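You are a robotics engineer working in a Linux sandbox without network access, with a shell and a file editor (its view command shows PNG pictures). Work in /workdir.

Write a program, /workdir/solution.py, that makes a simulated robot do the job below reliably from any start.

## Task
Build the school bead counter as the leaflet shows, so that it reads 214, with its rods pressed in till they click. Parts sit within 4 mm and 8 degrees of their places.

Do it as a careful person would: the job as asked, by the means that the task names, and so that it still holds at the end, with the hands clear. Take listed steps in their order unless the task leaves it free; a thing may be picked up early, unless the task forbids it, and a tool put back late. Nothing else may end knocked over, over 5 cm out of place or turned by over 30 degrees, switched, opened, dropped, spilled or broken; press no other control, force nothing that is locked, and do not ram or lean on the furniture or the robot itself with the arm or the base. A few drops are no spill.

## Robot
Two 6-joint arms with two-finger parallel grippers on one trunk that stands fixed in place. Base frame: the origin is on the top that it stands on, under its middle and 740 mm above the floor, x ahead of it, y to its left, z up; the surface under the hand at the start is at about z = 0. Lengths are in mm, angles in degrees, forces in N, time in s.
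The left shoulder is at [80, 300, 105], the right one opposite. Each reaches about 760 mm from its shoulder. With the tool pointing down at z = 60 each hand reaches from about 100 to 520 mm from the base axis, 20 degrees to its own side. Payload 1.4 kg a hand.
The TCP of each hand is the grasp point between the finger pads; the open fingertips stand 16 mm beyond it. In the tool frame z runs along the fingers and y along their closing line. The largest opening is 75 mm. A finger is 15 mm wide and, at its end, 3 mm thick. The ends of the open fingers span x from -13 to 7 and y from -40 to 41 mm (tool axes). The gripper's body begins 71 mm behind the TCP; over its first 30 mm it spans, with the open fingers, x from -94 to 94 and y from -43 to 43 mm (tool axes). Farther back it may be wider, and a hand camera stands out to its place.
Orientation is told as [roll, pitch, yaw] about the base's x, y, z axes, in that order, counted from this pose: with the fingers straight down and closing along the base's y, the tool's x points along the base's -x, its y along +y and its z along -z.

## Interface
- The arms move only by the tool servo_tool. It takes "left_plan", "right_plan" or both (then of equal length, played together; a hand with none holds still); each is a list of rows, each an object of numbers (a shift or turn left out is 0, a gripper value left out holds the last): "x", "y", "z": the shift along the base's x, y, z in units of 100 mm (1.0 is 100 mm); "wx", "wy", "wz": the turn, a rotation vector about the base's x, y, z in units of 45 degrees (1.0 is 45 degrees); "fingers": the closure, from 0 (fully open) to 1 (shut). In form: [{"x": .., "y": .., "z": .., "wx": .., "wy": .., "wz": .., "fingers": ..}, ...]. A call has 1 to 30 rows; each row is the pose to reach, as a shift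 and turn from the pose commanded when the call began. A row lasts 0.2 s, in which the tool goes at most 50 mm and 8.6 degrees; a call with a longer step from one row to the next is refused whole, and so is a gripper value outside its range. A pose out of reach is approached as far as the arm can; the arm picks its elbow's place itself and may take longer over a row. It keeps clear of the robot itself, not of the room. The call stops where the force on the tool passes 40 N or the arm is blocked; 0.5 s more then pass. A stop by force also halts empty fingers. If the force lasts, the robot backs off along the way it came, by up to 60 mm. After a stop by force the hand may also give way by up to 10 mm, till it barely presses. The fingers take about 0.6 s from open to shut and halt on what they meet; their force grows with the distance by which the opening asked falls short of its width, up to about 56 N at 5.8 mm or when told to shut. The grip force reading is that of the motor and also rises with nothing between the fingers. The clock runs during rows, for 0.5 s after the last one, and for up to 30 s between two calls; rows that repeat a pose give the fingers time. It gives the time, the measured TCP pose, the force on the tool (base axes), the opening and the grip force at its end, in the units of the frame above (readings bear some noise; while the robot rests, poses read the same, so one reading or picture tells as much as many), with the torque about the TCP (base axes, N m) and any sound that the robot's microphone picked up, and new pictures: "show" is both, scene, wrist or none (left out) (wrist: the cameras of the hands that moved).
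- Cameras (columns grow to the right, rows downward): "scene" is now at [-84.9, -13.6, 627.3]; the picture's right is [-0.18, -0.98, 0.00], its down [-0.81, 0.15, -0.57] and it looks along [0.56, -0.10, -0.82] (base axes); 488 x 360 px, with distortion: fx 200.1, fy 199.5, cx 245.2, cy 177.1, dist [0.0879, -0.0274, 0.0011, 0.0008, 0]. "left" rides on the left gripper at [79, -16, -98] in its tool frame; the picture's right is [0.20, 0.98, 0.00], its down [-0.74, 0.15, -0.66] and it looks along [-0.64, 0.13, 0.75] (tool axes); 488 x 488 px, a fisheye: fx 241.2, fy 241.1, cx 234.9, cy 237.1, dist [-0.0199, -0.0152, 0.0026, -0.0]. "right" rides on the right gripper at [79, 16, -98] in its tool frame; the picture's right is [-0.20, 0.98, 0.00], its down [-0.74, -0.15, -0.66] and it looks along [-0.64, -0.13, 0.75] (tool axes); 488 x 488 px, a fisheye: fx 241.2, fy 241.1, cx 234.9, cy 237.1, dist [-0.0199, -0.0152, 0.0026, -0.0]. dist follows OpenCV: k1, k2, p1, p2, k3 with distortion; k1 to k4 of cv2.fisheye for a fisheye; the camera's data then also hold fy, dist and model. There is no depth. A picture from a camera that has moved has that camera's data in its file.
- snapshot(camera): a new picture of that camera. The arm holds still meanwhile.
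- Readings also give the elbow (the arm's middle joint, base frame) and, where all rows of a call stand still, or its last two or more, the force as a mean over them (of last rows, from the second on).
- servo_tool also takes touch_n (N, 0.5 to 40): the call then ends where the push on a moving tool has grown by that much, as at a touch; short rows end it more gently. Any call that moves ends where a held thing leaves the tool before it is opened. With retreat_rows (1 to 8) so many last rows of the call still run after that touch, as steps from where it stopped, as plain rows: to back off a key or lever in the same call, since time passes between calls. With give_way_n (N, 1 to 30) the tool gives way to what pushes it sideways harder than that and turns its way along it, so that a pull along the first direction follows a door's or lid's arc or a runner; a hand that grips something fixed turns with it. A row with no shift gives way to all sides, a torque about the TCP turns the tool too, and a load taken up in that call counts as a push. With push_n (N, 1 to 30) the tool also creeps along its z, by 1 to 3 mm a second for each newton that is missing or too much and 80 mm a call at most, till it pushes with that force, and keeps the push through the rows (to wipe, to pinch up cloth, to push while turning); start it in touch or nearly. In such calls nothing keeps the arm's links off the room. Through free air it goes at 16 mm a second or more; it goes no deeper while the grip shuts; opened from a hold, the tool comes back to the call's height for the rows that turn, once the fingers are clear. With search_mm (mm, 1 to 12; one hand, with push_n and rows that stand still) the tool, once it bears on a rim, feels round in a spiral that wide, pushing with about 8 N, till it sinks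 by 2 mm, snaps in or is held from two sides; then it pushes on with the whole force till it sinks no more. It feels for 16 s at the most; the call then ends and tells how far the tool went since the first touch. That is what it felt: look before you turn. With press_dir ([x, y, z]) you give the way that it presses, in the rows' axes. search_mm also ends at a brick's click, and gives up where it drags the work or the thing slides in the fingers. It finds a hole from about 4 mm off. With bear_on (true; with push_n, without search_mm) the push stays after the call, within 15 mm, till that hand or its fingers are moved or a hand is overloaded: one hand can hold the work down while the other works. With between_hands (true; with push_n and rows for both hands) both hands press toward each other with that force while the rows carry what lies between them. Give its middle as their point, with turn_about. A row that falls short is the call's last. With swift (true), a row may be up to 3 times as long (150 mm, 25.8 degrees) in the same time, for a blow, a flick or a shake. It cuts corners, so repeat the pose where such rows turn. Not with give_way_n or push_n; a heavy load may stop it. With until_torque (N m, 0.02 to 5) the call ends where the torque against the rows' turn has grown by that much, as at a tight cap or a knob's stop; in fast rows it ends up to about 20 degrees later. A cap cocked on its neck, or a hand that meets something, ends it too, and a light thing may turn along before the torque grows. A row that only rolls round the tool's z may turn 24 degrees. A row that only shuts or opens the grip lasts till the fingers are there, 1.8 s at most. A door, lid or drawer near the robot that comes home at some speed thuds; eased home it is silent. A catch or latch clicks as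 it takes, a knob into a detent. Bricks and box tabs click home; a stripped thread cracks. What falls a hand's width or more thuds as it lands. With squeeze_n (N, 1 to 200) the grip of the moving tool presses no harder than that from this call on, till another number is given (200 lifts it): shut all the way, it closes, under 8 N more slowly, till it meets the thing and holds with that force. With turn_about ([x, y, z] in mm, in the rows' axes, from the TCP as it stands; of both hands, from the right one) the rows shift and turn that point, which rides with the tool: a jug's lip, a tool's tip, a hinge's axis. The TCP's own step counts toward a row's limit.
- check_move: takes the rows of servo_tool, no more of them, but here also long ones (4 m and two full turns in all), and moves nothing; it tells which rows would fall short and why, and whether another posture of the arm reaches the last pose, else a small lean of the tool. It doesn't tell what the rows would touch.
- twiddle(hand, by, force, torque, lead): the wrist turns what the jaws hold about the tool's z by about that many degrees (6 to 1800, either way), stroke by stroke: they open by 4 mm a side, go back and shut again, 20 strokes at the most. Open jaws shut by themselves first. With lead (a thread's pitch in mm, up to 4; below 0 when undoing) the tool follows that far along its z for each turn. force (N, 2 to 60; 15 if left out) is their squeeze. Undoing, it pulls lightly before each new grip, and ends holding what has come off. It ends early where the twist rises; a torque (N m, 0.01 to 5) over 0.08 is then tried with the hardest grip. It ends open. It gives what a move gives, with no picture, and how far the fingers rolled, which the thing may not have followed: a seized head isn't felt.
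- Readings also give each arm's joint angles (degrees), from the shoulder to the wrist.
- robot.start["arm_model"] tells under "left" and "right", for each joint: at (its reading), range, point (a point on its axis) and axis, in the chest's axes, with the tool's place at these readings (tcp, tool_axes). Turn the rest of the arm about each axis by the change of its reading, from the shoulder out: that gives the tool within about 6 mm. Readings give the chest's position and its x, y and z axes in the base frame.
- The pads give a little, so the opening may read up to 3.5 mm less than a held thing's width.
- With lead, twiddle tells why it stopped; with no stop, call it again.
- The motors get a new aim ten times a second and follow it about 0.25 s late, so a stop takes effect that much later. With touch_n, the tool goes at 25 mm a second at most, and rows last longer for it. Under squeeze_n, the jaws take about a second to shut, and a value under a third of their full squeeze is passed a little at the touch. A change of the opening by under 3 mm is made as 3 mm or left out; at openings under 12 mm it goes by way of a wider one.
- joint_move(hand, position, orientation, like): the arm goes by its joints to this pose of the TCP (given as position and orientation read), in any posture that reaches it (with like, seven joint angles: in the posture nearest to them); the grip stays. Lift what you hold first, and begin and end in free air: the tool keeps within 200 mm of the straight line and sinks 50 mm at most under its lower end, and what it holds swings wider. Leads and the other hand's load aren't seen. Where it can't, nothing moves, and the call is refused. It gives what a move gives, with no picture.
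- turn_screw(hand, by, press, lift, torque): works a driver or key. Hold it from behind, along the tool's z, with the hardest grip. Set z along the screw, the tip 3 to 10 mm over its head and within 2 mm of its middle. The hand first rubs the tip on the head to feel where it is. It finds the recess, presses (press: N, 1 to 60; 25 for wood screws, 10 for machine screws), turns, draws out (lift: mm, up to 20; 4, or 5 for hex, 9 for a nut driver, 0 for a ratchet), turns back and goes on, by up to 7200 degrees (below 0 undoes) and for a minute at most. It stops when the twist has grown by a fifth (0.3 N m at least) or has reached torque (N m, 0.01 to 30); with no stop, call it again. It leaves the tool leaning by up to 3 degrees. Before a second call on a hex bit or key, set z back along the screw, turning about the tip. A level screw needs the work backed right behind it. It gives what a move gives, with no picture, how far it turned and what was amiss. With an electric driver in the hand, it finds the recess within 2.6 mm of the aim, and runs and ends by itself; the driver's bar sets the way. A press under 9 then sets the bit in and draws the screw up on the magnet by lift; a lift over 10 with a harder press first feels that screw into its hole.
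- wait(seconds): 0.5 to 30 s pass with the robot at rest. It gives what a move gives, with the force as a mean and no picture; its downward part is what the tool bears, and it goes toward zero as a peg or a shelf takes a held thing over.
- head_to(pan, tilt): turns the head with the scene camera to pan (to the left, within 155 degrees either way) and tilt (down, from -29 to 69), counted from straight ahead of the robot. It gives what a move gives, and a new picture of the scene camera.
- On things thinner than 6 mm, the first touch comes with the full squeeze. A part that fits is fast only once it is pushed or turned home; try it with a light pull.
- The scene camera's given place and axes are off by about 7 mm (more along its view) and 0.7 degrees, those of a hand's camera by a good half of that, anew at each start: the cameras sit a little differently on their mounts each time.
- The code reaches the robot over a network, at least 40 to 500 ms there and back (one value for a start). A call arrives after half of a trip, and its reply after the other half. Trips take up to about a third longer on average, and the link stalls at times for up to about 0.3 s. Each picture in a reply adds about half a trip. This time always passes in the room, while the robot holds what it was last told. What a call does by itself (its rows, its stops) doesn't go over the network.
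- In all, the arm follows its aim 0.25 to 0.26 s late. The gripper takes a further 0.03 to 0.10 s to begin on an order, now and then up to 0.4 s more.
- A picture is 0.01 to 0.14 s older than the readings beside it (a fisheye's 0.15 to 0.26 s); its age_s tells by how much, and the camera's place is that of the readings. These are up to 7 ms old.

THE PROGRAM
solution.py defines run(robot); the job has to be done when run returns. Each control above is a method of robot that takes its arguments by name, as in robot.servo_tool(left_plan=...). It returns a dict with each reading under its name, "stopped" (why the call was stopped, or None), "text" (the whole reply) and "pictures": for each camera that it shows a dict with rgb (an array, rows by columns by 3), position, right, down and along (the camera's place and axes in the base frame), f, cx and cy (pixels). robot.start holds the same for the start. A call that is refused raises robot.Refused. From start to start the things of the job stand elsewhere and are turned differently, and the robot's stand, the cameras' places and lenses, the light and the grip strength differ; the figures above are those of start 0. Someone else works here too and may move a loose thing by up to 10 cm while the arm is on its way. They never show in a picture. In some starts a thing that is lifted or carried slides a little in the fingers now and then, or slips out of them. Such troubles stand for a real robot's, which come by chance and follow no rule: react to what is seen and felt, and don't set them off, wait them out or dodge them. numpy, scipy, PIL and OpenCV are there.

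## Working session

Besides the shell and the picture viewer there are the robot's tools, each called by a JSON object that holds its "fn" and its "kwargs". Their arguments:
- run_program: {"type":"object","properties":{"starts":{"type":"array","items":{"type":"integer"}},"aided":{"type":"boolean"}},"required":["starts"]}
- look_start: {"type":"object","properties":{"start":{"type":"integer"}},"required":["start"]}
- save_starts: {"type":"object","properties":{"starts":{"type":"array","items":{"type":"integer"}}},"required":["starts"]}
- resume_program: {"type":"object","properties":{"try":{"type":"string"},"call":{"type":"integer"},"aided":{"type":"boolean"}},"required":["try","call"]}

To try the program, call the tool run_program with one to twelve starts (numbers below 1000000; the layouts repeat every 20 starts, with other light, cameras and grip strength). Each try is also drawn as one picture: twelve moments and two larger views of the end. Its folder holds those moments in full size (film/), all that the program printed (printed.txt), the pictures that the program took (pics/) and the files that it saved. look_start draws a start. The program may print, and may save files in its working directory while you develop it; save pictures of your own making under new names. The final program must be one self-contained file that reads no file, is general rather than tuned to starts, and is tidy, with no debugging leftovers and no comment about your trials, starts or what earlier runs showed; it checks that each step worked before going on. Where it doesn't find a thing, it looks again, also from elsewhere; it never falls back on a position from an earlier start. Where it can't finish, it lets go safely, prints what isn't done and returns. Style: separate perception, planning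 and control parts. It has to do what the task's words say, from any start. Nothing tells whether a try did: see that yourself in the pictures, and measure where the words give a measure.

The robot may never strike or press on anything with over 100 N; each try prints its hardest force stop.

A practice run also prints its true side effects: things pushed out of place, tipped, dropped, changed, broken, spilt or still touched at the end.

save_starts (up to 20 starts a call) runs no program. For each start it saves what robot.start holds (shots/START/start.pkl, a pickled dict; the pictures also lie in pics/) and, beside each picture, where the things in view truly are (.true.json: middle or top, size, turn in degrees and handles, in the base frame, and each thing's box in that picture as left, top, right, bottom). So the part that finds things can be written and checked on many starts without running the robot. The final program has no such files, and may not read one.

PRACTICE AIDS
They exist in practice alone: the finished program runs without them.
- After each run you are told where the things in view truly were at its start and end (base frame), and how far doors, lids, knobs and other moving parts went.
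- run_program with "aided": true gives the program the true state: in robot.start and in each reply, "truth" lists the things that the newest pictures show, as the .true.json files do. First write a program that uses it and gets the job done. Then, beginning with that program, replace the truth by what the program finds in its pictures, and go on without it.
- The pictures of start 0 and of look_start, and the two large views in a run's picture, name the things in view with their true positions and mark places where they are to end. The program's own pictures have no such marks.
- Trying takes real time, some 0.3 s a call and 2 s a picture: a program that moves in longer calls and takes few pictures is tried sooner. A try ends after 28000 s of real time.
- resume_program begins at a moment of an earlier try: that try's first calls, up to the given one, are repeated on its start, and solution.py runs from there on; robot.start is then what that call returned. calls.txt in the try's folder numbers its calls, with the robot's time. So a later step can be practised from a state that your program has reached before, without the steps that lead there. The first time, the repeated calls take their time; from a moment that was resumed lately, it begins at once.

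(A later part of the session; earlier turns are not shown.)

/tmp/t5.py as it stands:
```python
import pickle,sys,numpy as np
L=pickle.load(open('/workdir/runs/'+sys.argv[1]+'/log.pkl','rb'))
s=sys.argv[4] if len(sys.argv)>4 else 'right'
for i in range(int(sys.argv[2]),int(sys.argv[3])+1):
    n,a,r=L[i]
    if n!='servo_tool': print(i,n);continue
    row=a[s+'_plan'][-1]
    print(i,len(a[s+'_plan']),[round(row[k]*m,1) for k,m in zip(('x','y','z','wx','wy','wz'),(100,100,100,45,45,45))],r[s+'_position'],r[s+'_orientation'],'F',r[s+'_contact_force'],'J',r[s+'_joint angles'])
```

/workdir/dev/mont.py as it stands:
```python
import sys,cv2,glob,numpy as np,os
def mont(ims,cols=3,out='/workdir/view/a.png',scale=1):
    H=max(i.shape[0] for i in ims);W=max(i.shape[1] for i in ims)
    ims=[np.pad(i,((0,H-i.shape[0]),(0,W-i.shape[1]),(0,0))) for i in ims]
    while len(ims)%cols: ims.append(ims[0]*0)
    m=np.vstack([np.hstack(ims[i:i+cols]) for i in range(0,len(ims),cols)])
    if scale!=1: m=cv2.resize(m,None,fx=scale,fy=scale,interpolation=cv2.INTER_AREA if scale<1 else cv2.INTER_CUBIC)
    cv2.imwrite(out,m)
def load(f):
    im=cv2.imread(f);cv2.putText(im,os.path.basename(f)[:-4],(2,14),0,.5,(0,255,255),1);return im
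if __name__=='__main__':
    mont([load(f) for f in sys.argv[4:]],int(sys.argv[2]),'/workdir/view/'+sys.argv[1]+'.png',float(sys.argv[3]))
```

```bash
cd /workdir; awk -F'[][ ]' '$2>=143 && $2<=150' runs/028_start153/trace.txt | cut -c1-200; python3 /tmp/t5.py 028_start153 147 157 | cut -c1-130; python3 dev/mont.py a 2 0.8 runs/028_start153/o150.jpg runs/026_start133/o142.jpg
```

```text
[143 227s] look B99/r80/r97/r98/R99 bt91 rt75/H99 RL98 Y98 G99 G99 | R [ 242.1 -241.7   36.6] e[ 2.1  1.3 -0.4] seat [ 0.3 -0.4  0.1  0.   0.   0. ]
[143 227s] == threading a red bead
[144 227s] chosen Grip r [196. 179.  19.] L30 d1 m55 81.4 [10.0] rejected 0
[144 227s] PICK red bead r [196. 179.  19.] L30 d1 m55 o 50
[147 236s] look bt99 R75 G79 | R [196.2 187.5   6.5] e[-4.8  5.5 -0.5]
[150 239s] look bt99 R79 G88 | R [196.3 187.7   6.5] e[-4.7  5.7 -0.5]
147 snapshot
148 3 [2.6, -0.8, -29.9, -0.0, 0.0, -0.0] [202.3, 179.2, 41.8] [-1.7, -29.5, 74.1] F [0.0, 1.2, 1.0] J [74.0, 35.2, 0.0, 79.6, 35.
149 1 [3.0, -0.3, -3.6, -0.0, 0.0, -0.0] [204.8, 180.0, 38.1] [-1.8, -29.5, 74.2] F [-0.3, 0.2, 0.5] J [73.8, 35.8, 0.0, 79.6, 35.
150 snapshot
151 2 [0.3, -0.3, -17.2, 0.0, -0.0, -0.0] [205.7, 178.5, 23.1] [-1.8, -29.4, 74.2] F [-0.7, -2.5, 3.7] J [73.6, 36.4, 0.0, 81.9, 3
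152 1 [-0.0, 0.9, -2.5, 0.0, -0.0, 0.0] [205.8, 178.4, 22.8] [-1.7, -29.3, 74.2] F [-1.2, -0.7, 2.0] J [73.6, 36.5, 0.0, 81.9, 32.
153 1 [-0.1, 1.0, -2.2, 0.0, -0.0, 0.0] [205.3, 178.7, 22.7] [-1.7, -29.3, 74.2] F [-0.3, -2.7, 4.7] J [73.6, 36.5, 0.0, 81.9, 32.
154 1 [-0.3, 0.9, -2.1, 0.0, -0.0, 0.0] [203.9, 179.3, 22.4] [-1.7, -29.3, 74.3] F [-0.9, -3.3, 6.2] J [73.8, 36.5, 0.0, 82.0, 32.
155 1 [-0.5, 0.7, -1.8, 0.0, -0.0, 0.0] [203.9, 179.3, 22.5] [-1.7, -29.3, 74.3] F [-1.2, -4.8, 6.0] J [73.8, 36.5, 0.0, 81.9, 32.
156 1 [-0.5, 0.7, -1.9, 0.0, -0.0, 0.0] [203.4, 179.3, 22.0] [-1.7, -29.3, 74.4] F [-0.9, -5.5, 6.8] J [73.9, 36.5, 0.0, 81.9, 32.
157 1 [-0.1, 0.8, -1.4, 0.0, -0.0, 0.0] [203.5, 179.3, 22.2] [-1.7, -29.3, 74.4] F [-1.4, -5.5, 7.1] J [73.9, 36.5, 0.0, 81.9, 32.
```

View /workdir/view/a.png

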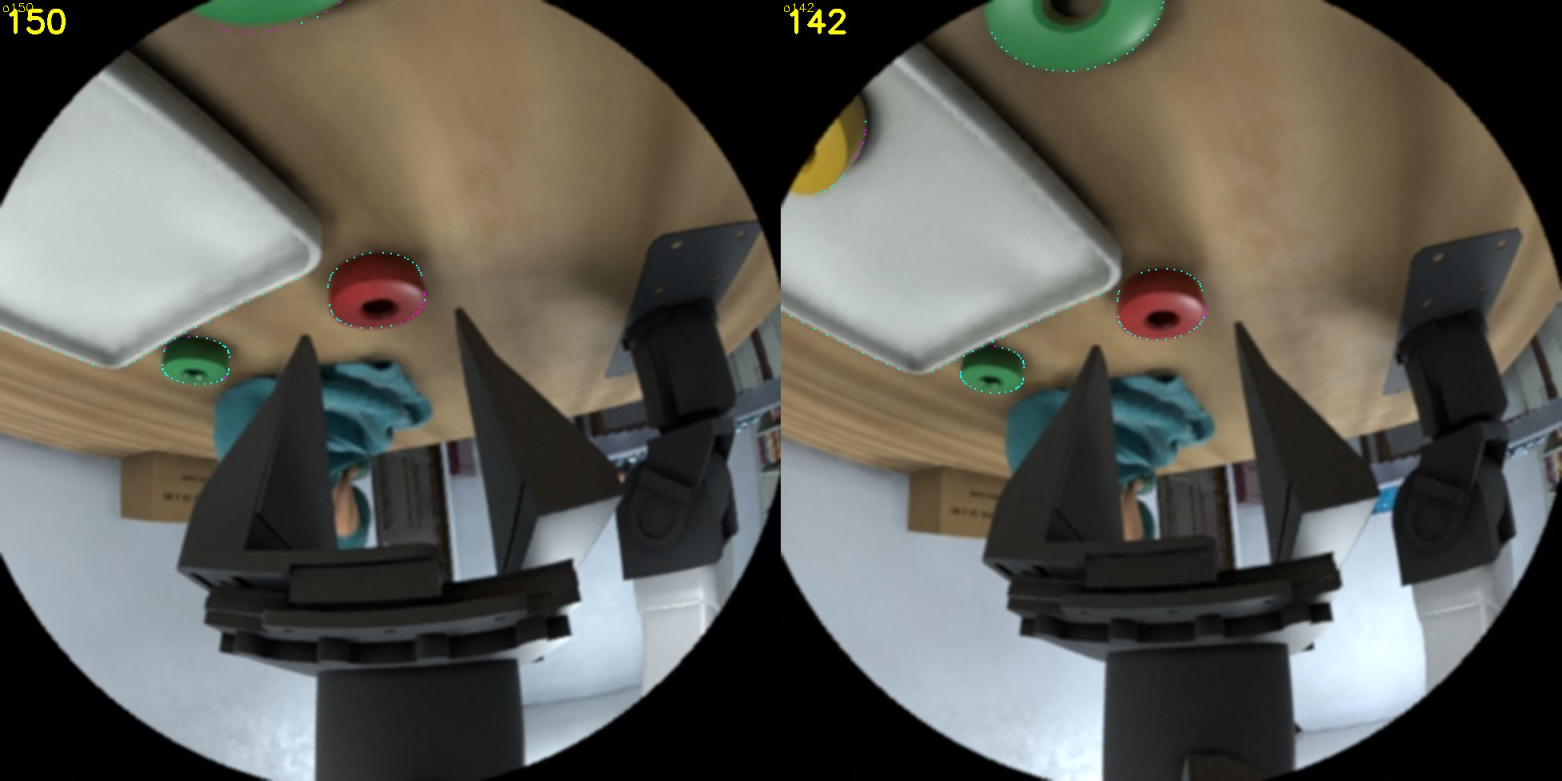

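{"fn": "run_program", "kwargs": {"starts": [164,165,166,167,168,169,170,171,172,173,176,179], "aided": true}}

```text
start 164: the program ran to its end; ended at 491 s after 332 calls; force stops 0; side effects: none; picture: runs/029_start164/film.png
truly, at the start (base frame, mm): bead counter base middle [279.0, -137.0, 15.0], turned -175.0 degrees; red bead middle [167.0, 138.0, 7.0], turned 0.0 degrees; red bead middle [235.0, 52.0, 11.0], turned -90.0 degrees; yellow bead middle [262.0, 232.0, 7.0], turned 158.0 degrees; green bead middle [251.0, 154.0, 11.0], turned 115.0 degrees; green bead middle [180.0, 212.0, 7.0], turned 2.0 degrees; green bead middle [291.0, 76.0, 11.0], turned -90.0 degrees; green bead middle [291.0, 28.0, 11.0], turned -90.0 degrees; blue top rail middle [241.0, -390.0, 13.0], turned -90.0 degrees; wooden counter rod middle [313.0, -335.0, 81.0], turned -90.0 degrees; wooden counter rod middle [313.0, -390.0, 81.0], turned -90.0 degrees; wooden counter rod middle [313.0, -445.0, 81.0], turned -90.0 degrees; teal t-shirt middle [327.0, 369.0, 37.0], its own corners (two of the hem, then the upper outer ends) [[327.0, 289.0, 2.0], [316.0, 363.0, 1.0], [421.0, 418.0, 1.0], [244.0, 315.0, 1.0]], the middle of its top edge [341.0, 453.0, 5.0], 19% lying open; white rod tray middle [273.0, -390.0, 15.0], turned -90.0 degrees; white bead tray middle [263.0, 100.0, 7.0], turned -90.0 degrees; bead counter leaflet middle [577.0, -98.0, 133.0], turned -83.0 degrees
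truly, at the end (base frame, mm): bead counter base middle [279.0, -137.0, 15.0], turned -175.0 degrees; red bead middle [338.0, -132.0, 50.0], turned 20.0 degrees; red bead middle [338.0, -132.0, 37.0], turned -86.0 degrees; yellow bead middle [280.0, -137.0, 37.0], turned 102.0 degrees; green bead middle [219.0, -142.0, 63.0], turned 110.0 degrees; green bead middle [220.0, -142.0, 76.0], turned -69.0 degrees; green bead middle [219.0, -143.0, 50.0], turned -70.0 degrees; green bead middle [220.0, -142.0, 37.0], turned -85.0 degrees; blue top rail middle [279.0, -138.0, 159.0], turned 6.0 degrees; wooden counter rod middle [339.0, -132.0, 85.0], turned -55.0 degrees; wooden counter rod middle [279.0, -138.0, 85.0], turned -40.0 degrees; wooden counter rod middle [220.0, -143.0, 85.0], turned -10.0 degrees; teal t-shirt middle [327.0, 369.0, 37.0], its own corners (two of the hem, then the upper outer ends) [[327.0, 289.0, 2.0], [316.0, 363.0, 1.0], [421.0, 418.0, 1.0], [244.0, 315.0, 1.0]], the middle of its top edge [341.0, 453.0, 5.0], 19% lying open; white rod tray middle [273.0, -390.0, 15.0], turned -90.0 degrees; blue shorts middle [332.0, -659.0, 32.0], its own corners (two of the hem, then the upper outer ends) [[296.0, -698.0, 1.0], [412.0, -672.0, 1.0], [366.0, -624.0, 4.0], [334.0, -601.0, 1.0]], the middle of its top edge [361.0, -555.0, 20.0], 23% lying open; sealed plug carton middle [628.0, 475.0, 45.0], turned -84.0 degrees
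[300] setting the rail on: the rail lies otherwise than planned
[329] The bead counter is built and reads 214.
calls 333 pics 73 cpu 78

start 165: the program ran to its end; ended at 519 s after 338 calls; force stops 0; side effects: none; picture: runs/029_start165/film.png
truly, at the start (base frame, mm): bead counter base middle [287.0, -128.0, 15.0], turned 34.0 degrees; red bead middle [235.0, 148.0, 11.0], turned -90.0 degrees; red bead middle [235.0, 52.0, 11.0], turned -90.0 degrees; yellow bead middle [235.0, 100.0, 11.0], turned -90.0 degrees; green bead middle [308.0, 230.0, 7.0], turned 97.0 degrees; green bead middle [291.0, 124.0, 11.0], turned -90.0 degrees; green bead middle [291.0, 76.0, 11.0], turned -90.0 degrees; green bead middle [291.0, 28.0, 11.0], turned -90.0 degrees; blue top rail middle [247.0, -400.0, 13.0], turned 66.0 degrees; wooden counter rod middle [317.0, -342.0, 81.0], turned -101.0 degrees; wooden counter rod middle [306.0, -396.0, 81.0], turned -101.0 degrees; wooden counter rod middle [296.0, -450.0, 81.0], turned -101.0 degrees; teal t-shirt middle [327.0, 369.0, 37.0], its own corners (two of the hem, then the upper outer ends) [[327.0, 289.0, 2.0], [316.0, 363.0, 1.0], [421.0, 418.0, 1.0], [244.0, 315.0, 1.0]], the middle of its top edge [341.0, 453.0, 5.0], 19% lying open; white rod tray middle [267.0, -388.0, 15.0], turned -101.0 degrees; bead counter leaflet middle [559.0, -155.0, 133.0], turned -99.0 degrees; white bead tray middle [263.0, 100.0, 7.0], turned -90.0 degrees
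truly, at the end (base frame, mm): bead counter base middle [287.0, -128.0, 15.0], turned 34.0 degrees; red bead middle [237.0, -161.0, 50.0], turned -101.0 degrees; red bead middle [237.0, -161.0, 37.0], turned -101.0 degrees; yellow bead middle [287.0, -128.0, 37.0], turned -87.0 degrees; green bead middle [337.0, -95.0, 76.0], turned 70.0 degrees; green bead middle [337.0, -94.0, 63.0], turned -88.0 degrees; green bead middle [337.0, -95.0, 50.0], turned -103.0 degrees; green bead middle [337.0, -95.0, 37.0], turned -103.0 degrees; blue top rail middle [286.0, -129.0, 159.0], turned -147.0 degrees; wooden counter rod middle [337.0, -95.0, 85.0], turned -56.0 degrees; wooden counter rod middle [287.0, -128.0, 85.0], turned -42.0 degrees; wooden counter rod middle [237.0, -161.0, 85.0], turned -41.0 degrees; teal t-shirt middle [327.0, 369.0, 37.0], its own corners (two of the hem, then the upper outer ends) [[327.0, 289.0, 2.0], [316.0, 363.0, 1.0], [421.0, 418.0, 1.0], [244.0, 315.0, 1.0]], the middle of its top edge [341.0, 453.0, 5.0], 19% lying open; white rod tray middle [267.0, -388.0, 15.0], turned -101.0 degrees; blue shorts middle [332.0, -659.0, 32.0], its own corners (two of the hem, then the upper outer ends) [[296.0, -698.0, 1.0], [412.0, -672.0, 1.0], [366.0, -624.0, 4.0], [334.0, -601.0, 1.0]], the middle of its top edge [361.0, -555.0, 20.0], 23% lying open; sealed plug carton middle [628.0, 475.0, 45.0], turned -84.0 degrees
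[336] The bead counter is built and reads 214.
calls 339 pics 73 cpu 78

start 166: the program ran to its end; ended at 630 s after 409 calls; force stops 0; side effects: none; picture: runs/029_start166/film.png
truly, at the start (base frame, mm): bead counter base middle [231.0, -130.0, 15.0], turned 103.0 degrees; red bead middle [185.0, 148.0, 11.0], turned -90.0 degrees; red bead middle [185.0, 52.0, 11.0], turned -90.0 degrees; yellow bead middle [129.0, 237.0, 7.0], turned -131.0 degrees; green bead middle [241.0, 172.0, 11.0], turned -90.0 degrees; green bead middle [241.0, 124.0, 11.0], turned -90.0 degrees; green bead middle [241.0, 76.0, 11.0], turned -90.0 degrees; green bead middle [241.0, 28.0, 11.0], turned -90.0 degrees; blue top rail middle [188.0, -369.0, 13.0], turned -102.0 degrees; wooden counter rod middle [269.0, -330.0, 81.0], turned -102.0 degrees; wooden counter rod middle [258.0, -384.0, 81.0], turned -102.0 degrees; wooden counter rod middle [246.0, -437.0, 81.0], turned -102.0 degrees; teal t-shirt middle [277.0, 369.0, 37.0], its own corners (two of the hem, then the upper outer ends) [[277.0, 289.0, 2.0], [266.0, 363.0, 1.0], [371.0, 418.0, 1.0], [194.0, 315.0, 1.0]], the middle of its top edge [291.0, 453.0, 5.0], 19% lying open; white rod tray middle [219.0, -375.0, 15.0], turned -102.0 degrees; blue shorts middle [282.0, -659.0, 32.0], its own corners (two of the hem, then the upper outer ends) [[246.0, -698.0, 1.0], [362.0, -672.0, 1.0], [316.0, -624.0, 4.0], [284.0, -601.0, 1.0]], the middle of its top edge [311.0, -555.0, 20.0], 23% lying open; sealed plug carton middle [578.0, 475.0, 45.0], turned -84.0 degrees
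truly, at the end (base frame, mm): bead counter base middle [231.0, -130.0, 15.0], turned 103.0 degrees; red bead middle [245.0, -189.0, 50.0], turned -92.0 degrees; red bead middle [245.0, -188.0, 37.0], turned 148.0 degrees; yellow bead middle [230.0, -130.0, 37.0], turned -161.0 degrees; green bead middle [218.0, -71.0, 76.0], turned -77.0 degrees; green bead middle [218.0, -71.0, 63.0], turned -107.0 degrees; green bead middle [219.0, -71.0, 50.0], turned -89.0 degrees; green bead middle [218.0, -71.0, 37.0], turned -77.0 degrees; blue top rail middle [231.0, -130.0, 159.0], turned 103.0 degrees; wooden counter rod middle [218.0, -71.0, 85.0], turned -32.0 degrees; wooden counter rod middle [231.0, -130.0, 85.0], turned -32.0 degrees; wooden counter rod middle [244.0, -189.0, 85.0], turned -32.0 degrees; teal t-shirt middle [277.0, 369.0, 37.0], its own corners (two of the hem, then the upper outer ends) [[277.0, 289.0, 2.0], [266.0, 363.0, 1.0], [371.0, 418.0, 1.0], [194.0, 315.0, 1.0]], the middle of its top edge [291.0, 453.0, 5.0], 19% lying open; white rod tray middle [219.0, -375.0, 15.0], turned -102.0 degrees; blue shorts middle [282.0, -659.0, 32.0], its own corners (two of the hem, then the upper outer ends) [[246.0, -698.0, 1.0], [362.0, -672.0, 1.0], [316.0, -624.0, 4.0], [284.0, -601.0, 1.0]], the middle of its top edge [311.0, -555.0, 20.0], 23% lying open; sealed plug carton middle [578.0, 475.0, 45.0], turned -84.0 degrees
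[274] threading a green bead: the green bead lies otherwise than planned
[281] threading a green bead: the green bead lies otherwise than planned
[406] The bead counter is built and reads 214.
calls 410 pics 89 cpu 130

start 167: the program ran to its end; ended at 463 s after 342 calls; force stops 0; side effects: none; picture: runs/029_start167/film.png
truly, at the start (base frame, mm): bead counter base middle [267.0, -155.0, 15.0], turned 138.0 degrees; red bead middle [178.0, 106.0, 7.0], turned 12.0 degrees; red bead middle [235.0, 52.0, 11.0], turned -90.0 degrees; yellow bead middle [235.0, 100.0, 11.0], turned -90.0 degrees; green bead middle [222.0, 228.0, 7.0], turned 172.0 degrees; green bead middle [281.0, 226.0, 7.0], turned 125.0 degrees; green bead middle [291.0, 76.0, 11.0], turned -90.0 degrees; green bead middle [291.0, 28.0, 11.0], turned -90.0 degrees; blue top rail middle [268.0, -383.0, 13.0], turned 89.0 degrees; wooden counter rod middle [309.0, -338.0, 81.0], turned -93.0 degrees; wooden counter rod middle [306.0, -393.0, 81.0], turned -93.0 degrees; wooden counter rod middle [303.0, -448.0, 81.0], turned -93.0 degrees; teal t-shirt middle [327.0, 369.0, 37.0], its own corners (two of the hem, then the upper outer ends) [[327.0, 289.0, 2.0], [316.0, 363.0, 1.0], [421.0, 418.0, 1.0], [244.0, 315.0, 1.0]], the middle of its top edge [341.0, 453.0, 5.0], 19% lying open; bead counter leaflet middle [562.0, -210.0, 133.0], turned -75.0 degrees; white rod tray middle [266.0, -391.0, 15.0], turned -93.0 degrees; white bead tray middle [263.0, 100.0, 7.0], turned -90.0 degrees
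truly, at the end (base frame, mm): bead counter base middle [267.0, -155.0, 15.0], turned 138.0 degrees; red bead middle [311.0, -196.0, 50.0], turned -147.0 degrees; red bead middle [311.0, -196.0, 37.0], turned -117.0 degrees; yellow bead middle [267.0, -155.0, 37.0], turned -88.0 degrees; green bead middle [223.0, -114.0, 63.0], turned 129.0 degrees; green bead middle [223.0, -115.0, 76.0], turned 83.0 degrees; green bead middle [223.0, -115.0, 50.0], turned -73.0 degrees; green bead middle [223.0, -115.0, 37.0], turned -88.0 degrees; blue top rail middle [265.0, -154.0, 159.0], turned -43.0 degrees; wooden counter rod middle [222.0, -114.0, 85.0], turned -42.0 degrees; wooden counter rod middle [267.0, -155.0, 85.0], turned -43.0 degrees; wooden counter rod middle [311.0, -195.0, 85.0], turned -42.0 degrees; teal t-shirt middle [327.0, 369.0, 37.0], its own corners (two of the hem, then the upper outer ends) [[327.0, 289.0, 2.0], [316.0, 363.0, 1.0], [421.0, 418.0, 1.0], [244.0, 315.0, 1.0]], the middle of its top edge [341.0, 453.0, 5.0], 19% lying open; white rod tray middle [266.0, -391.0, 15.0], turned -93.0 degrees; blue shorts middle [332.0, -659.0, 32.0], its own corners (two of the hem, then the upper outer ends) [[296.0, -698.0, 1.0], [412.0, -672.0, 1.0], [366.0, -624.0, 4.0], [334.0, -601.0, 1.0]], the middle of its top edge [361.0, -555.0, 20.0], 23% lying open; sealed plug carton middle [628.0, 475.0, 45.0], turned -84.0 degrees
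[340] The bead counter is built and reads 214.
calls 343 pics 71 cpu 80

start 168: the program ran to its end; ended at 492 s after 342 calls; force stops 0; side effects: none; picture: runs/029_start168/film.png
truly, at the start (base frame, mm): bead counter base middle [212.0, -121.0, 15.0], turned 172.0 degrees; red bead middle [177.0, 184.0, 7.0], turned 75.0 degrees; red bead middle [235.0, 52.0, 11.0], turned -90.0 degrees; yellow bead middle [235.0, 100.0, 11.0], turned -90.0 degrees; green bead middle [170.0, 120.0, 7.0], turned -26.0 degrees; green bead middle [308.0, 161.0, 11.0], turned 83.0 degrees; green bead middle [291.0, 76.0, 11.0], turned -90.0 degrees; green bead middle [291.0, 28.0, 11.0], turned -90.0 degrees; blue top rail middle [241.0, -390.0, 13.0], turned -90.0 degrees; wooden counter rod middle [313.0, -335.0, 81.0], turned -90.0 degrees; wooden counter rod middle [313.0, -390.0, 81.0], turned -90.0 degrees; wooden counter rod middle [313.0, -445.0, 81.0], turned -90.0 degrees; teal t-shirt middle [327.0, 369.0, 37.0], its own corners (two of the hem, then the upper outer ends) [[327.0, 289.0, 2.0], [316.0, 363.0, 1.0], [421.0, 418.0, 1.0], [244.0, 315.0, 1.0]], the middle of its top edge [341.0, 453.0, 5.0], 19% lying open; white rod tray middle [273.0, -390.0, 15.0], turned -90.0 degrees; bead counter leaflet middle [571.0, -203.0, 133.0], turned -91.0 degrees; white bead tray middle [263.0, 100.0, 7.0], turned -90.0 degrees
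truly, at the end (base frame, mm): bead counter base middle [212.0, -121.0, 15.0], turned 172.0 degrees; red bead middle [271.0, -129.0, 50.0], turned 7.0 degrees; red bead middle [271.0, -129.0, 37.0], turned -99.0 degrees; yellow bead middle [211.0, -120.0, 37.0], turned -68.0 degrees; green bead middle [152.0, -113.0, 63.0], turned 25.0 degrees; green bead middle [152.0, -112.0, 76.0], turned 0.0 degrees; green bead middle [153.0, -113.0, 50.0], turned -52.0 degrees; green bead middle [153.0, -112.0, 37.0], turned -68.0 degrees; blue top rail middle [210.0, -120.0, 159.0], turned -8.0 degrees; wooden counter rod middle [152.0, -112.0, 85.0], turned -23.0 degrees; wooden counter rod middle [211.0, -121.0, 85.0], turned -23.0 degrees; wooden counter rod middle [271.0, -129.0, 85.0], turned -23.0 degrees; teal t-shirt middle [327.0, 369.0, 37.0], its own corners (two of the hem, then the upper outer ends) [[327.0, 289.0, 2.0], [316.0, 363.0, 1.0], [421.0, 418.0, 1.0], [244.0, 315.0, 1.0]], the middle of its top edge [341.0, 453.0, 5.0], 19% lying open; white rod tray middle [273.0, -390.0, 15.0], turned -90.0 degrees; blue shorts middle [332.0, -659.0, 32.0], its own corners (two of the hem, then the upper outer ends) [[296.0, -698.0, 1.0], [412.0, -672.0, 1.0], [366.0, -624.0, 4.0], [334.0, -601.0, 1.0]], the middle of its top edge [361.0, -555.0, 20.0], 23% lying open; sealed plug carton middle [628.0, 475.0, 45.0], turned -84.0 degrees
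[339] The bead counter is built and reads 214.
calls 343 pics 75 cpu 84

start 169: the program ran to its end; ended at 859 s after 540 calls; force stops 0; side effects: none; picture: runs/029_start169/film.png
truly, at the start (base frame, mm): bead counter base middle [242.0, -103.0, 15.0], turned -36.0 degrees; red bead middle [120.0, 227.0, 7.0], turned 55.0 degrees; red bead middle [185.0, 102.0, 11.0], turned -90.0 degrees; yellow bead middle [185.0, 150.0, 11.0], turned -90.0 degrees; green bead middle [241.0, 222.0, 11.0], turned -90.0 degrees; green bead middle [248.0, 277.0, 7.0], turned 137.0 degrees; green bead middle [241.0, 126.0, 11.0], turned -90.0 degrees; green bead middle [241.0, 78.0, 11.0], turned -90.0 degrees; blue top rail middle [207.0, -334.0, 13.0], turned -77.0 degrees; wooden counter rod middle [263.0, -285.0, 81.0], turned -90.0 degrees; wooden counter rod middle [263.0, -340.0, 81.0], turned -90.0 degrees; wooden counter rod middle [263.0, -395.0, 81.0], turned -90.0 degrees; teal t-shirt middle [277.0, 419.0, 37.0], its own corners (two of the hem, then the upper outer ends) [[277.0, 339.0, 2.0], [266.0, 413.0, 1.0], [371.0, 468.0, 1.0], [194.0, 365.0, 1.0]], the middle of its top edge [291.0, 503.0, 5.0], 19% lying open; white rod tray middle [223.0, -340.0, 15.0], turned -90.0 degrees; bead counter leaflet middle [540.0, -88.0, 133.0], turned -88.0 degrees; white bead tray middle [213.0, 150.0, 7.0], turned -90.0 degrees
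truly, at the end (base frame, mm): bead counter base middle [242.0, -103.0, 15.0], turned -36.0 degrees; red bead middle [193.0, -68.0, 50.0], turned 6.0 degrees; red bead middle [194.0, -68.0, 37.0], turned -111.0 degrees; yellow bead middle [242.0, -103.0, 37.0], turned -67.0 degrees; green bead middle [291.0, -138.0, 63.0], turned -111.0 degrees; green bead middle [292.0, -137.0, 76.0], turned 84.0 degrees; green bead middle [291.0, -137.0, 50.0], turned -81.0 degrees; green bead middle [291.0, -138.0, 37.0], turned -96.0 degrees; blue top rail middle [243.0, -102.0, 159.0], turned -35.0 degrees; wooden counter rod middle [193.0, -68.0, 85.0], turned -36.0 degrees; wooden counter rod middle [242.0, -103.0, 85.0], turned -21.0 degrees; wooden counter rod middle [291.0, -138.0, 85.0], turned -21.0 degrees; teal t-shirt middle [277.0, 419.0, 37.0], its own corners (two of the hem, then the upper outer ends) [[277.0, 339.0, 2.0], [266.0, 413.0, 1.0], [371.0, 468.0, 1.0], [194.0, 365.0, 1.0]], the middle of its top edge [291.0, 503.0, 5.0], 19% lying open; blue shorts middle [282.0, -609.0, 32.0], its own corners (two of the hem, then the upper outer ends) [[246.0, -648.0, 1.0], [362.0, -622.0, 1.0], [316.0, -574.0, 4.0], [284.0, -551.0, 1.0]], the middle of its top edge [311.0, -505.0, 20.0], 23% lying open; white rod tray middle [223.0, -340.0, 15.0], turned -90.0 degrees; sealed plug carton middle [578.0, 525.0, 45.0], turned -84.0 degrees
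[497] setting the rail on: the rail doesn't sit on all three rods
[537] The bead counter is built and reads 214.
calls 541 pics 89 cpu 151

start 170: the program ran to its end; ended at 505 s after 298 calls; force stops 0; side effects: none; picture: runs/029_start170/film.png
truly, at the start (base frame, mm): bead counter base middle [246.0, -182.0, 15.0], turned -4.0 degrees; red bead middle [131.0, 47.0, 7.0], turned 27.0 degrees; red bead middle [185.0, 2.0, 11.0], turned -90.0 degrees; yellow bead middle [250.0, 180.0, 7.0], turned 30.0 degrees; green bead middle [185.0, 185.0, 7.0], turned 10.0 degrees; green bead middle [241.0, 74.0, 11.0], turned -90.0 degrees; green bead middle [241.0, 26.0, 11.0], turned -90.0 degrees; green bead middle [241.0, -22.0, 11.0], turned -90.0 degrees; blue top rail middle [187.0, -422.0, 13.0], turned -91.0 degrees; wooden counter rod middle [261.0, -369.0, 81.0], turned -91.0 degrees; wooden counter rod middle [259.0, -424.0, 81.0], turned -91.0 degrees; wooden counter rod middle [258.0, -479.0, 81.0], turned -91.0 degrees; teal t-shirt middle [277.0, 320.0, 36.0], its own corners (two of the hem, then the upper outer ends) [[277.0, 239.0, 2.0], [266.0, 313.0, 1.0], [371.0, 368.0, 1.0], [194.0, 265.0, 1.0]], the middle of its top edge [291.0, 403.0, 5.0], 19% lying open; bead counter leaflet middle [518.0, -196.0, 133.0], turned -76.0 degrees; sealed plug carton middle [578.0, 425.0, 45.0], turned -84.0 degrees; white rod tray middle [219.0, -423.0, 15.0], turned -91.0 degrees
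truly, at the end (base frame, mm): bead counter base middle [246.0, -182.0, 15.0], turned -4.0 degrees; red bead middle [186.0, -178.0, 50.0], turned -103.0 degrees; red bead middle [186.0, -178.0, 37.0], turned -94.0 degrees; yellow bead middle [246.0, -182.0, 37.0], turned -35.0 degrees; green bead middle [306.0, -187.0, 76.0], turned -40.0 degrees; green bead middle [305.0, -187.0, 63.0], turned -95.0 degrees; green bead middle [305.0, -186.0, 50.0], turned -110.0 degrees; green bead middle [306.0, -186.0, 37.0], turned -109.0 degrees; blue top rail middle [244.0, -182.0, 159.0], turned -4.0 degrees; wooden counter rod middle [186.0, -178.0, 85.0], turned -34.0 degrees; wooden counter rod middle [245.0, -182.0, 85.0], turned -34.0 degrees; white rod tray middle [220.0, -423.0, 15.0], turned -92.0 degrees; teal t-shirt middle [277.0, 320.0, 36.0], its own corners (two of the hem, then the upper outer ends) [[277.0, 239.0, 2.0], [266.0, 313.0, 1.0], [371.0, 368.0, 1.0], [194.0, 265.0, 1.0]], the middle of its top edge [291.0, 403.0, 5.0], 19% lying open; blue shorts middle [282.0, -709.0, 32.0], its own corners (two of the hem, then the upper outer ends) [[246.0, -748.0, 1.0], [362.0, -722.0, 1.0], [316.0, -674.0, 4.0], [284.0, -651.0, 1.0]], the middle of its top edge [311.0, -605.0, 20.0], 23% lying open; sealed plug carton middle [578.0, 425.0, 45.0], turned -84.0 degrees; bead counter leaflet middle [518.0, -196.0, 133.0], turned -76.0 degrees
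[296] The bead counter is built and reads 214.
calls 299 pics 72 cpu 82

start 171: the program ran to its end; ended at 578 s after 405 calls; force stops 0; side effects: none; picture: runs/029_start171/film.png
truly, at the start (base frame, mm): bead counter base middle [247.0, -127.0, 15.0], turned 83.0 degrees; red bead middle [175.0, 140.0, 7.0], turned -85.0 degrees; red bead middle [235.0, 52.0, 11.0], turned -90.0 degrees; yellow bead middle [277.0, 229.0, 7.0], turned 111.0 degrees; green bead middle [291.0, 172.0, 11.0], turned -90.0 degrees; green bead middle [221.0, 231.0, 7.0], turned 107.0 degrees; green bead middle [291.0, 76.0, 11.0], turned -90.0 degrees; green bead middle [291.0, 28.0, 11.0], turned -90.0 degrees; blue top rail middle [268.0, -388.0, 13.0], turned -101.0 degrees; wooden counter rod middle [316.0, -334.0, 81.0], turned -95.0 degrees; wooden counter rod middle [311.0, -388.0, 81.0], turned -95.0 degrees; teal t-shirt middle [327.0, 369.0, 37.0], its own corners (two of the hem, then the upper outer ends) [[327.0, 289.0, 2.0], [316.0, 363.0, 1.0], [421.0, 418.0, 1.0], [244.0, 315.0, 1.0]], the middle of its top edge [341.0, 453.0, 5.0], 19% lying open; white rod tray middle [272.0, -385.0, 15.0], turned -95.0 degrees; bead counter leaflet middle [558.0, -140.0, 133.0], turned -91.0 degrees; white bead tray middle [263.0, 100.0, 7.0], turned -90.0 degrees; sealed plug carton middle [628.0, 475.0, 45.0], turned -84.0 degrees
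truly, at the end (base frame, mm): bead counter base middle [247.0, -127.0, 15.0], turned 83.0 degrees; red bead middle [241.0, -187.0, 50.0], turned -47.0 degrees; red bead middle [241.0, -186.0, 37.0], turned -110.0 degrees; yellow bead middle [247.0, -127.0, 37.0], turned 59.0 degrees; green bead middle [254.0, -67.0, 63.0], turned -81.0 degrees; green bead middle [255.0, -67.0, 76.0], turned 70.0 degrees; green bead middle [255.0, -67.0, 50.0], turned -86.0 degrees; green bead middle [254.0, -67.0, 37.0], turned -81.0 degrees; blue top rail middle [247.0, -128.0, 159.0], turned 83.0 degrees; wooden counter rod middle [254.0, -67.0, 85.0], turned -38.0 degrees; wooden counter rod middle [247.0, -127.0, 85.0], turned -37.0 degrees; wooden counter rod middle [240.0, -187.0, 85.0], turned -37.0 degrees; teal t-shirt middle [327.0, 369.0, 37.0], its own corners (two of the hem, then the upper outer ends) [[327.0, 289.0, 2.0], [316.0, 363.0, 1.0], [421.0, 418.0, 1.0], [244.0, 315.0, 1.0]], the middle of its top edge [341.0, 453.0, 5.0], 19% lying open; white rod tray middle [272.0, -385.0, 15.0], turned -95.0 degrees; blue shorts middle [332.0, -659.0, 32.0], its own corners (two of the hem, then the upper outer ends) [[296.0, -698.0, 1.0], [412.0, -672.0, 1.0], [366.0, -624.0, 4.0], [334.0, -601.0, 1.0]], the middle of its top edge [361.0, -555.0, 20.0], 23% lying open; sealed plug carton middle [628.0, 475.0, 45.0], turned -84.0 degrees
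[271] threading a green bead: the green bead lies otherwise than planned
[402] The bead counter is built and reads 214.
calls 406 pics 92 cpu 104

start 172: the program ran to its end; ended at 559 s after 332 calls; force stops 0; side effects: none; picture: runs/029_start172/film.png
truly, at the start (base frame, mm): bead counter base middle [190.0, -168.0, 15.0], turned 22.0 degrees; red bead middle [235.0, 148.0, 11.0], turned -90.0 degrees; red bead middle [235.0, 52.0, 11.0], turned -90.0 degrees; yellow bead middle [303.0, 138.0, 11.0], turned 159.0 degrees; green bead middle [301.0, 234.0, 7.0], turned -57.0 degrees; green bead middle [178.0, 122.0, 7.0], turned -177.0 degrees; green bead middle [291.0, 76.0, 11.0], turned -90.0 degrees; green bead middle [291.0, 28.0, 11.0], turned -90.0 degrees; blue top rail middle [264.0, -370.0, 13.0], turned -88.0 degrees; wooden counter rod middle [317.0, -326.0, 81.0], turned -97.0 degrees; wooden counter rod middle [310.0, -380.0, 81.0], turned -97.0 degrees; wooden counter rod middle [303.0, -435.0, 81.0], turned -97.0 degrees; teal t-shirt middle [327.0, 369.0, 37.0], its own corners (two of the hem, then the upper outer ends) [[327.0, 289.0, 2.0], [316.0, 363.0, 1.0], [421.0, 418.0, 1.0], [244.0, 315.0, 1.0]], the middle of its top edge [341.0, 453.0, 5.0], 19% lying open; white rod tray middle [271.0, -375.0, 15.0], turned -97.0 degrees; bead counter leaflet middle [578.0, -145.0, 133.0], turned -101.0 degrees; white bead tray middle [263.0, 100.0, 7.0], turned -90.0 degrees
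truly, at the end (base frame, mm): bead counter base middle [190.0, -168.0, 15.0], turned 22.0 degrees; red bead middle [135.0, -191.0, 50.0], turned -68.0 degrees; red bead middle [134.0, -191.0, 37.0], turned -68.0 degrees; yellow bead middle [190.0, -168.0, 37.0], turned 93.0 degrees; green bead middle [245.0, -146.0, 76.0], turned 160.0 degrees; green bead middle [245.0, -146.0, 63.0], turned -142.0 degrees; green bead middle [245.0, -146.0, 50.0], turned -83.0 degrees; green bead middle [246.0, -147.0, 37.0], turned -98.0 degrees; blue top rail middle [188.0, -168.0, 159.0], turned -158.0 degrees; wooden counter rod middle [245.0, -146.0, 85.0], turned -54.0 degrees; wooden counter rod middle [189.0, -168.0, 85.0], turned -23.0 degrees; wooden counter rod middle [134.0, -191.0, 85.0], turned -24.0 degrees; teal t-shirt middle [327.0, 369.0, 37.0], its own corners (two of the hem, then the upper outer ends) [[327.0, 289.0, 2.0], [316.0, 363.0, 1.0], [421.0, 418.0, 1.0], [244.0, 315.0, 1.0]], the middle of its top edge [341.0, 453.0, 5.0], 19% lying open; white rod tray middle [271.0, -375.0, 15.0], turned -97.0 degrees; blue shorts middle [332.0, -659.0, 32.0], its own corners (two of the hem, then the upper outer ends) [[296.0, -698.0, 1.0], [412.0, -672.0, 1.0], [366.0, -624.0, 4.0], [334.0, -601.0, 1.0]], the middle of its top edge [361.0, -555.0, 20.0], 23% lying open; sealed plug carton middle [628.0, 475.0, 45.0], turned -84.0 degrees
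[329] The bead counter is built and reads 214.
calls 333 pics 73 cpu 80

start 173: the program ran to its end; ended at 529 s after 368 calls; force stops 0; side effects: none; picture: runs/029_start173/film.png
truly, at the start (base frame, mm): bead counter base middle [285.0, -204.0, 15.0], turned 41.0 degrees; red bead middle [201.0, 182.0, 7.0], turned -5.0 degrees; red bead middle [235.0, 2.0, 11.0], turned -90.0 degrees; yellow bead middle [235.0, 50.0, 11.0], turned -90.0 degrees; green bead middle [166.0, 73.0, 7.0], turned -50.0 degrees; green bead middle [298.0, 184.0, 7.0], turned -89.0 degrees; green bead middle [291.0, 26.0, 11.0], turned -90.0 degrees; green bead middle [291.0, -22.0, 11.0], turned -90.0 degrees; blue top rail middle [234.0, -435.0, 13.0], turned -87.0 degrees; wooden counter rod middle [303.0, -376.0, 81.0], turned -87.0 degrees; wooden counter rod middle [306.0, -431.0, 81.0], turned -87.0 degrees; wooden counter rod middle [309.0, -486.0, 81.0], turned -87.0 degrees; teal t-shirt middle [327.0, 320.0, 36.0], its own corners (two of the hem, then the upper outer ends) [[327.0, 239.0, 2.0], [316.0, 313.0, 1.0], [421.0, 368.0, 1.0], [244.0, 265.0, 1.0]], the middle of its top edge [341.0, 403.0, 5.0], 19% lying open; blue shorts middle [332.0, -709.0, 32.0], its own corners (two of the hem, then the upper outer ends) [[296.0, -748.0, 1.0], [412.0, -722.0, 1.0], [366.0, -674.0, 4.0], [334.0, -651.0, 1.0]], the middle of its top edge [361.0, -605.0, 20.0], 23% lying open; white rod tray middle [266.0, -433.0, 15.0], turned -87.0 degrees; sealed plug carton middle [628.0, 425.0, 45.0], turned -84.0 degrees
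truly, at the end (base frame, mm): bead counter base middle [285.0, -204.0, 15.0], turned 41.0 degrees; red bead middle [239.0, -243.0, 50.0], turned -67.0 degrees; red bead middle [239.0, -243.0, 37.0], turned -124.0 degrees; yellow bead middle [285.0, -204.0, 37.0], turned -93.0 degrees; green bead middle [330.0, -165.0, 63.0], turned -173.0 degrees; green bead middle [330.0, -165.0, 76.0], turned -152.0 degrees; green bead middle [331.0, -164.0, 50.0], turned -93.0 degrees; green bead middle [331.0, -164.0, 37.0], turned -109.0 degrees; blue top rail middle [284.0, -204.0, 159.0], turned 40.0 degrees; wooden counter rod middle [330.0, -165.0, 85.0], turned -50.0 degrees; wooden counter rod middle [285.0, -204.0, 85.0], turned -34.0 degrees; wooden counter rod middle [239.0, -243.0, 85.0], turned -33.0 degrees; white rod tray middle [266.0, -433.0, 15.0], turned -87.0 degrees; teal t-shirt middle [327.0, 320.0, 36.0], its own corners (two of the hem, then the upper outer ends) [[327.0, 239.0, 2.0], [316.0, 313.0, 1.0], [421.0, 368.0, 1.0], [244.0, 265.0, 1.0]], the middle of its top edge [341.0, 403.0, 5.0], 19% lying open; blue shorts middle [332.0, -709.0, 32.0], its own corners (two of the hem, then the upper outer ends) [[296.0, -748.0, 1.0], [412.0, -722.0, 1.0], [366.0, -674.0, 4.0], [334.0, -651.0, 1.0]], the middle of its top edge [361.0, -605.0, 20.0], 23% lying open; sealed plug carton middle [628.0, 425.0, 45.0], turned -84.0 degrees
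[366] The bead counter is built and reads 214.
calls 369 pics 81 cpu 85

start 176: the program ran to its end; ended at 639 s after 382 calls; force stops 0; side effects: none; picture: runs/029_start176/film.png
truly, at the start (base frame, mm): bead counter base middle [246.0, -85.0, 15.0], turned -32.0 degrees; red bead middle [121.0, 163.0, 7.0], turned 12.0 degrees; red bead middle [185.0, 102.0, 11.0], turned -90.0 degrees; yellow bead middle [185.0, 150.0, 11.0], turned -90.0 degrees; green bead middle [151.0, 287.0, 7.0], turned -170.0 degrees; green bead middle [241.0, 174.0, 11.0], turned -90.0 degrees; green bead middle [241.0, 126.0, 11.0], turned -90.0 degrees; green bead middle [241.0, 78.0, 11.0], turned -90.0 degrees; blue top rail middle [186.0, -348.0, 13.0], turned -90.0 degrees; wooden counter rod middle [258.0, -293.0, 81.0], turned -90.0 degrees; wooden counter rod middle [258.0, -348.0, 81.0], turned -90.0 degrees; wooden counter rod middle [258.0, -403.0, 81.0], turned -90.0 degrees; bead counter leaflet middle [521.0, -187.0, 133.0], turned -78.0 degrees; teal t-shirt middle [277.0, 419.0, 37.0], its own corners (two of the hem, then the upper outer ends) [[277.0, 339.0, 2.0], [266.0, 413.0, 1.0], [371.0, 468.0, 1.0], [194.0, 365.0, 1.0]], the middle of its top edge [291.0, 503.0, 5.0], 19% lying open; white rod tray middle [218.0, -348.0, 15.0], turned -90.0 degrees; white bead tray middle [213.0, 150.0, 7.0], turned -90.0 degrees
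truly, at the end (base frame, mm): bead counter base middle [246.0, -85.0, 15.0], turned -32.0 degrees; red bead middle [195.0, -53.0, 50.0], turned -35.0 degrees; red bead middle [195.0, -53.0, 37.0], turned -106.0 degrees; yellow bead middle [246.0, -85.0, 37.0], turned -77.0 degrees; green bead middle [297.0, -116.0, 76.0], turned 146.0 degrees; green bead middle [296.0, -116.0, 63.0], turned -76.0 degrees; green bead middle [297.0, -116.0, 50.0], turned -122.0 degrees; green bead middle [297.0, -117.0, 37.0], turned -120.0 degrees; blue top rail middle [244.0, -84.0, 159.0], turned -32.0 degrees; wooden counter rod middle [194.0, -53.0, 85.0], turned -32.0 degrees; wooden counter rod middle [246.0, -84.0, 85.0], turned -32.0 degrees; wooden counter rod middle [297.0, -116.0, 85.0], turned -17.0 degrees; teal t-shirt middle [277.0, 419.0, 37.0], its own corners (two of the hem, then the upper outer ends) [[277.0, 339.0, 2.0], [266.0, 413.0, 1.0], [371.0, 468.0, 1.0], [194.0, 365.0, 1.0]], the middle of its top edge [291.0, 503.0, 5.0], 19% lying open; blue shorts middle [282.0, -609.0, 32.0], its own corners (two of the hem, then the upper outer ends) [[246.0, -648.0, 1.0], [362.0, -622.0, 1.0], [316.0, -574.0, 4.0], [284.0, -551.0, 1.0]], the middle of its top edge [311.0, -505.0, 20.0], 23% lying open; white rod tray middle [218.0, -348.0, 15.0], turned -90.0 degrees; sealed plug carton middle [578.0, 525.0, 45.0], turned -84.0 degrees
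[214] threading a green bead: the green bead lies otherwise than planned
[380] The bead counter is built and reads 214.
calls 383 pics 88 cpu 117

start 179: the program ran to its end; ended at 567 s after 376 calls; force stops 0; side effects: none; picture: runs/029_start179/film.png
truly, at the start (base frame, mm): bead counter base middle [190.0, -97.0, 15.0], turned -136.0 degrees; red bead middle [120.0, 193.0, 7.0], turned 124.0 degrees; red bead middle [185.0, 102.0, 11.0], turned -90.0 degrees; yellow bead middle [185.0, 150.0, 11.0], turned -90.0 degrees; green bead middle [243.0, 235.0, 11.0], turned -177.0 degrees; green bead middle [168.0, 283.0, 7.0], turned 100.0 degrees; green bead middle [241.0, 126.0, 11.0], turned -90.0 degrees; green bead middle [241.0, 78.0, 11.0], turned -90.0 degrees; blue top rail middle [191.0, -340.0, 13.0], turned -90.0 degrees; wooden counter rod middle [263.0, -285.0, 81.0], turned -90.0 degrees; wooden counter rod middle [263.0, -340.0, 81.0], turned -90.0 degrees; wooden counter rod middle [263.0, -395.0, 81.0], turned -90.0 degrees; teal t-shirt middle [277.0, 419.0, 37.0], its own corners (two of the hem, then the upper outer ends) [[277.0, 339.0, 2.0], [266.0, 413.0, 1.0], [371.0, 468.0, 1.0], [194.0, 365.0, 1.0]], the middle of its top edge [291.0, 503.0, 5.0], 19% lying open; white rod tray middle [223.0, -340.0, 15.0], turned -90.0 degrees; white bead tray middle [213.0, 150.0, 7.0], turned -90.0 degrees; bead counter leaflet middle [553.0, -82.0, 133.0], turned -90.0 degrees
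truly, at the end (base frame, mm): bead counter base middle [190.0, -97.0, 15.0], turned -136.0 degrees; red bead middle [233.0, -56.0, 50.0], turned 48.0 degrees; red bead middle [233.0, -55.0, 37.0], turned -105.0 degrees; yellow bead middle [190.0, -96.0, 37.0], turned -62.0 degrees; green bead middle [147.0, -139.0, 63.0], turned 136.0 degrees; green bead middle [147.0, -139.0, 76.0], turned 40.0 degrees; green bead middle [147.0, -139.0, 50.0], turned -62.0 degrees; green bead middle [147.0, -139.0, 37.0], turned -76.0 degrees; blue top rail middle [192.0, -98.0, 159.0], turned 45.0 degrees; wooden counter rod middle [234.0, -55.0, 85.0], turned -32.0 degrees; wooden counter rod middle [191.0, -97.0, 85.0], turned -15.0 degrees; wooden counter rod middle [148.0, -139.0, 85.0], turned 0.0 degrees; teal t-shirt middle [277.0, 419.0, 37.0], its own corners (two of the hem, then the upper outer ends) [[277.0, 339.0, 2.0], [266.0, 413.0, 1.0], [371.0, 468.0, 1.0], [195.0, 365.0, 1.0]], the middle of its top edge [291.0, 503.0, 5.0], 19% lying open; blue shorts middle [282.0, -609.0, 32.0], its own corners (two of the hem, then the upper outer ends) [[246.0, -648.0, 1.0], [362.0, -622.0, 1.0], [316.0, -574.0, 4.0], [284.0, -551.0, 1.0]], the middle of its top edge [311.0, -505.0, 20.0], 23% lying open; white rod tray middle [223.0, -340.0, 15.0], turned -90.0 degrees; sealed plug carton middle [578.0, 525.0, 45.0], turned -84.0 degrees
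[373] The bead counter is built and reads 214.
calls 377 pics 74 cpu 100
```

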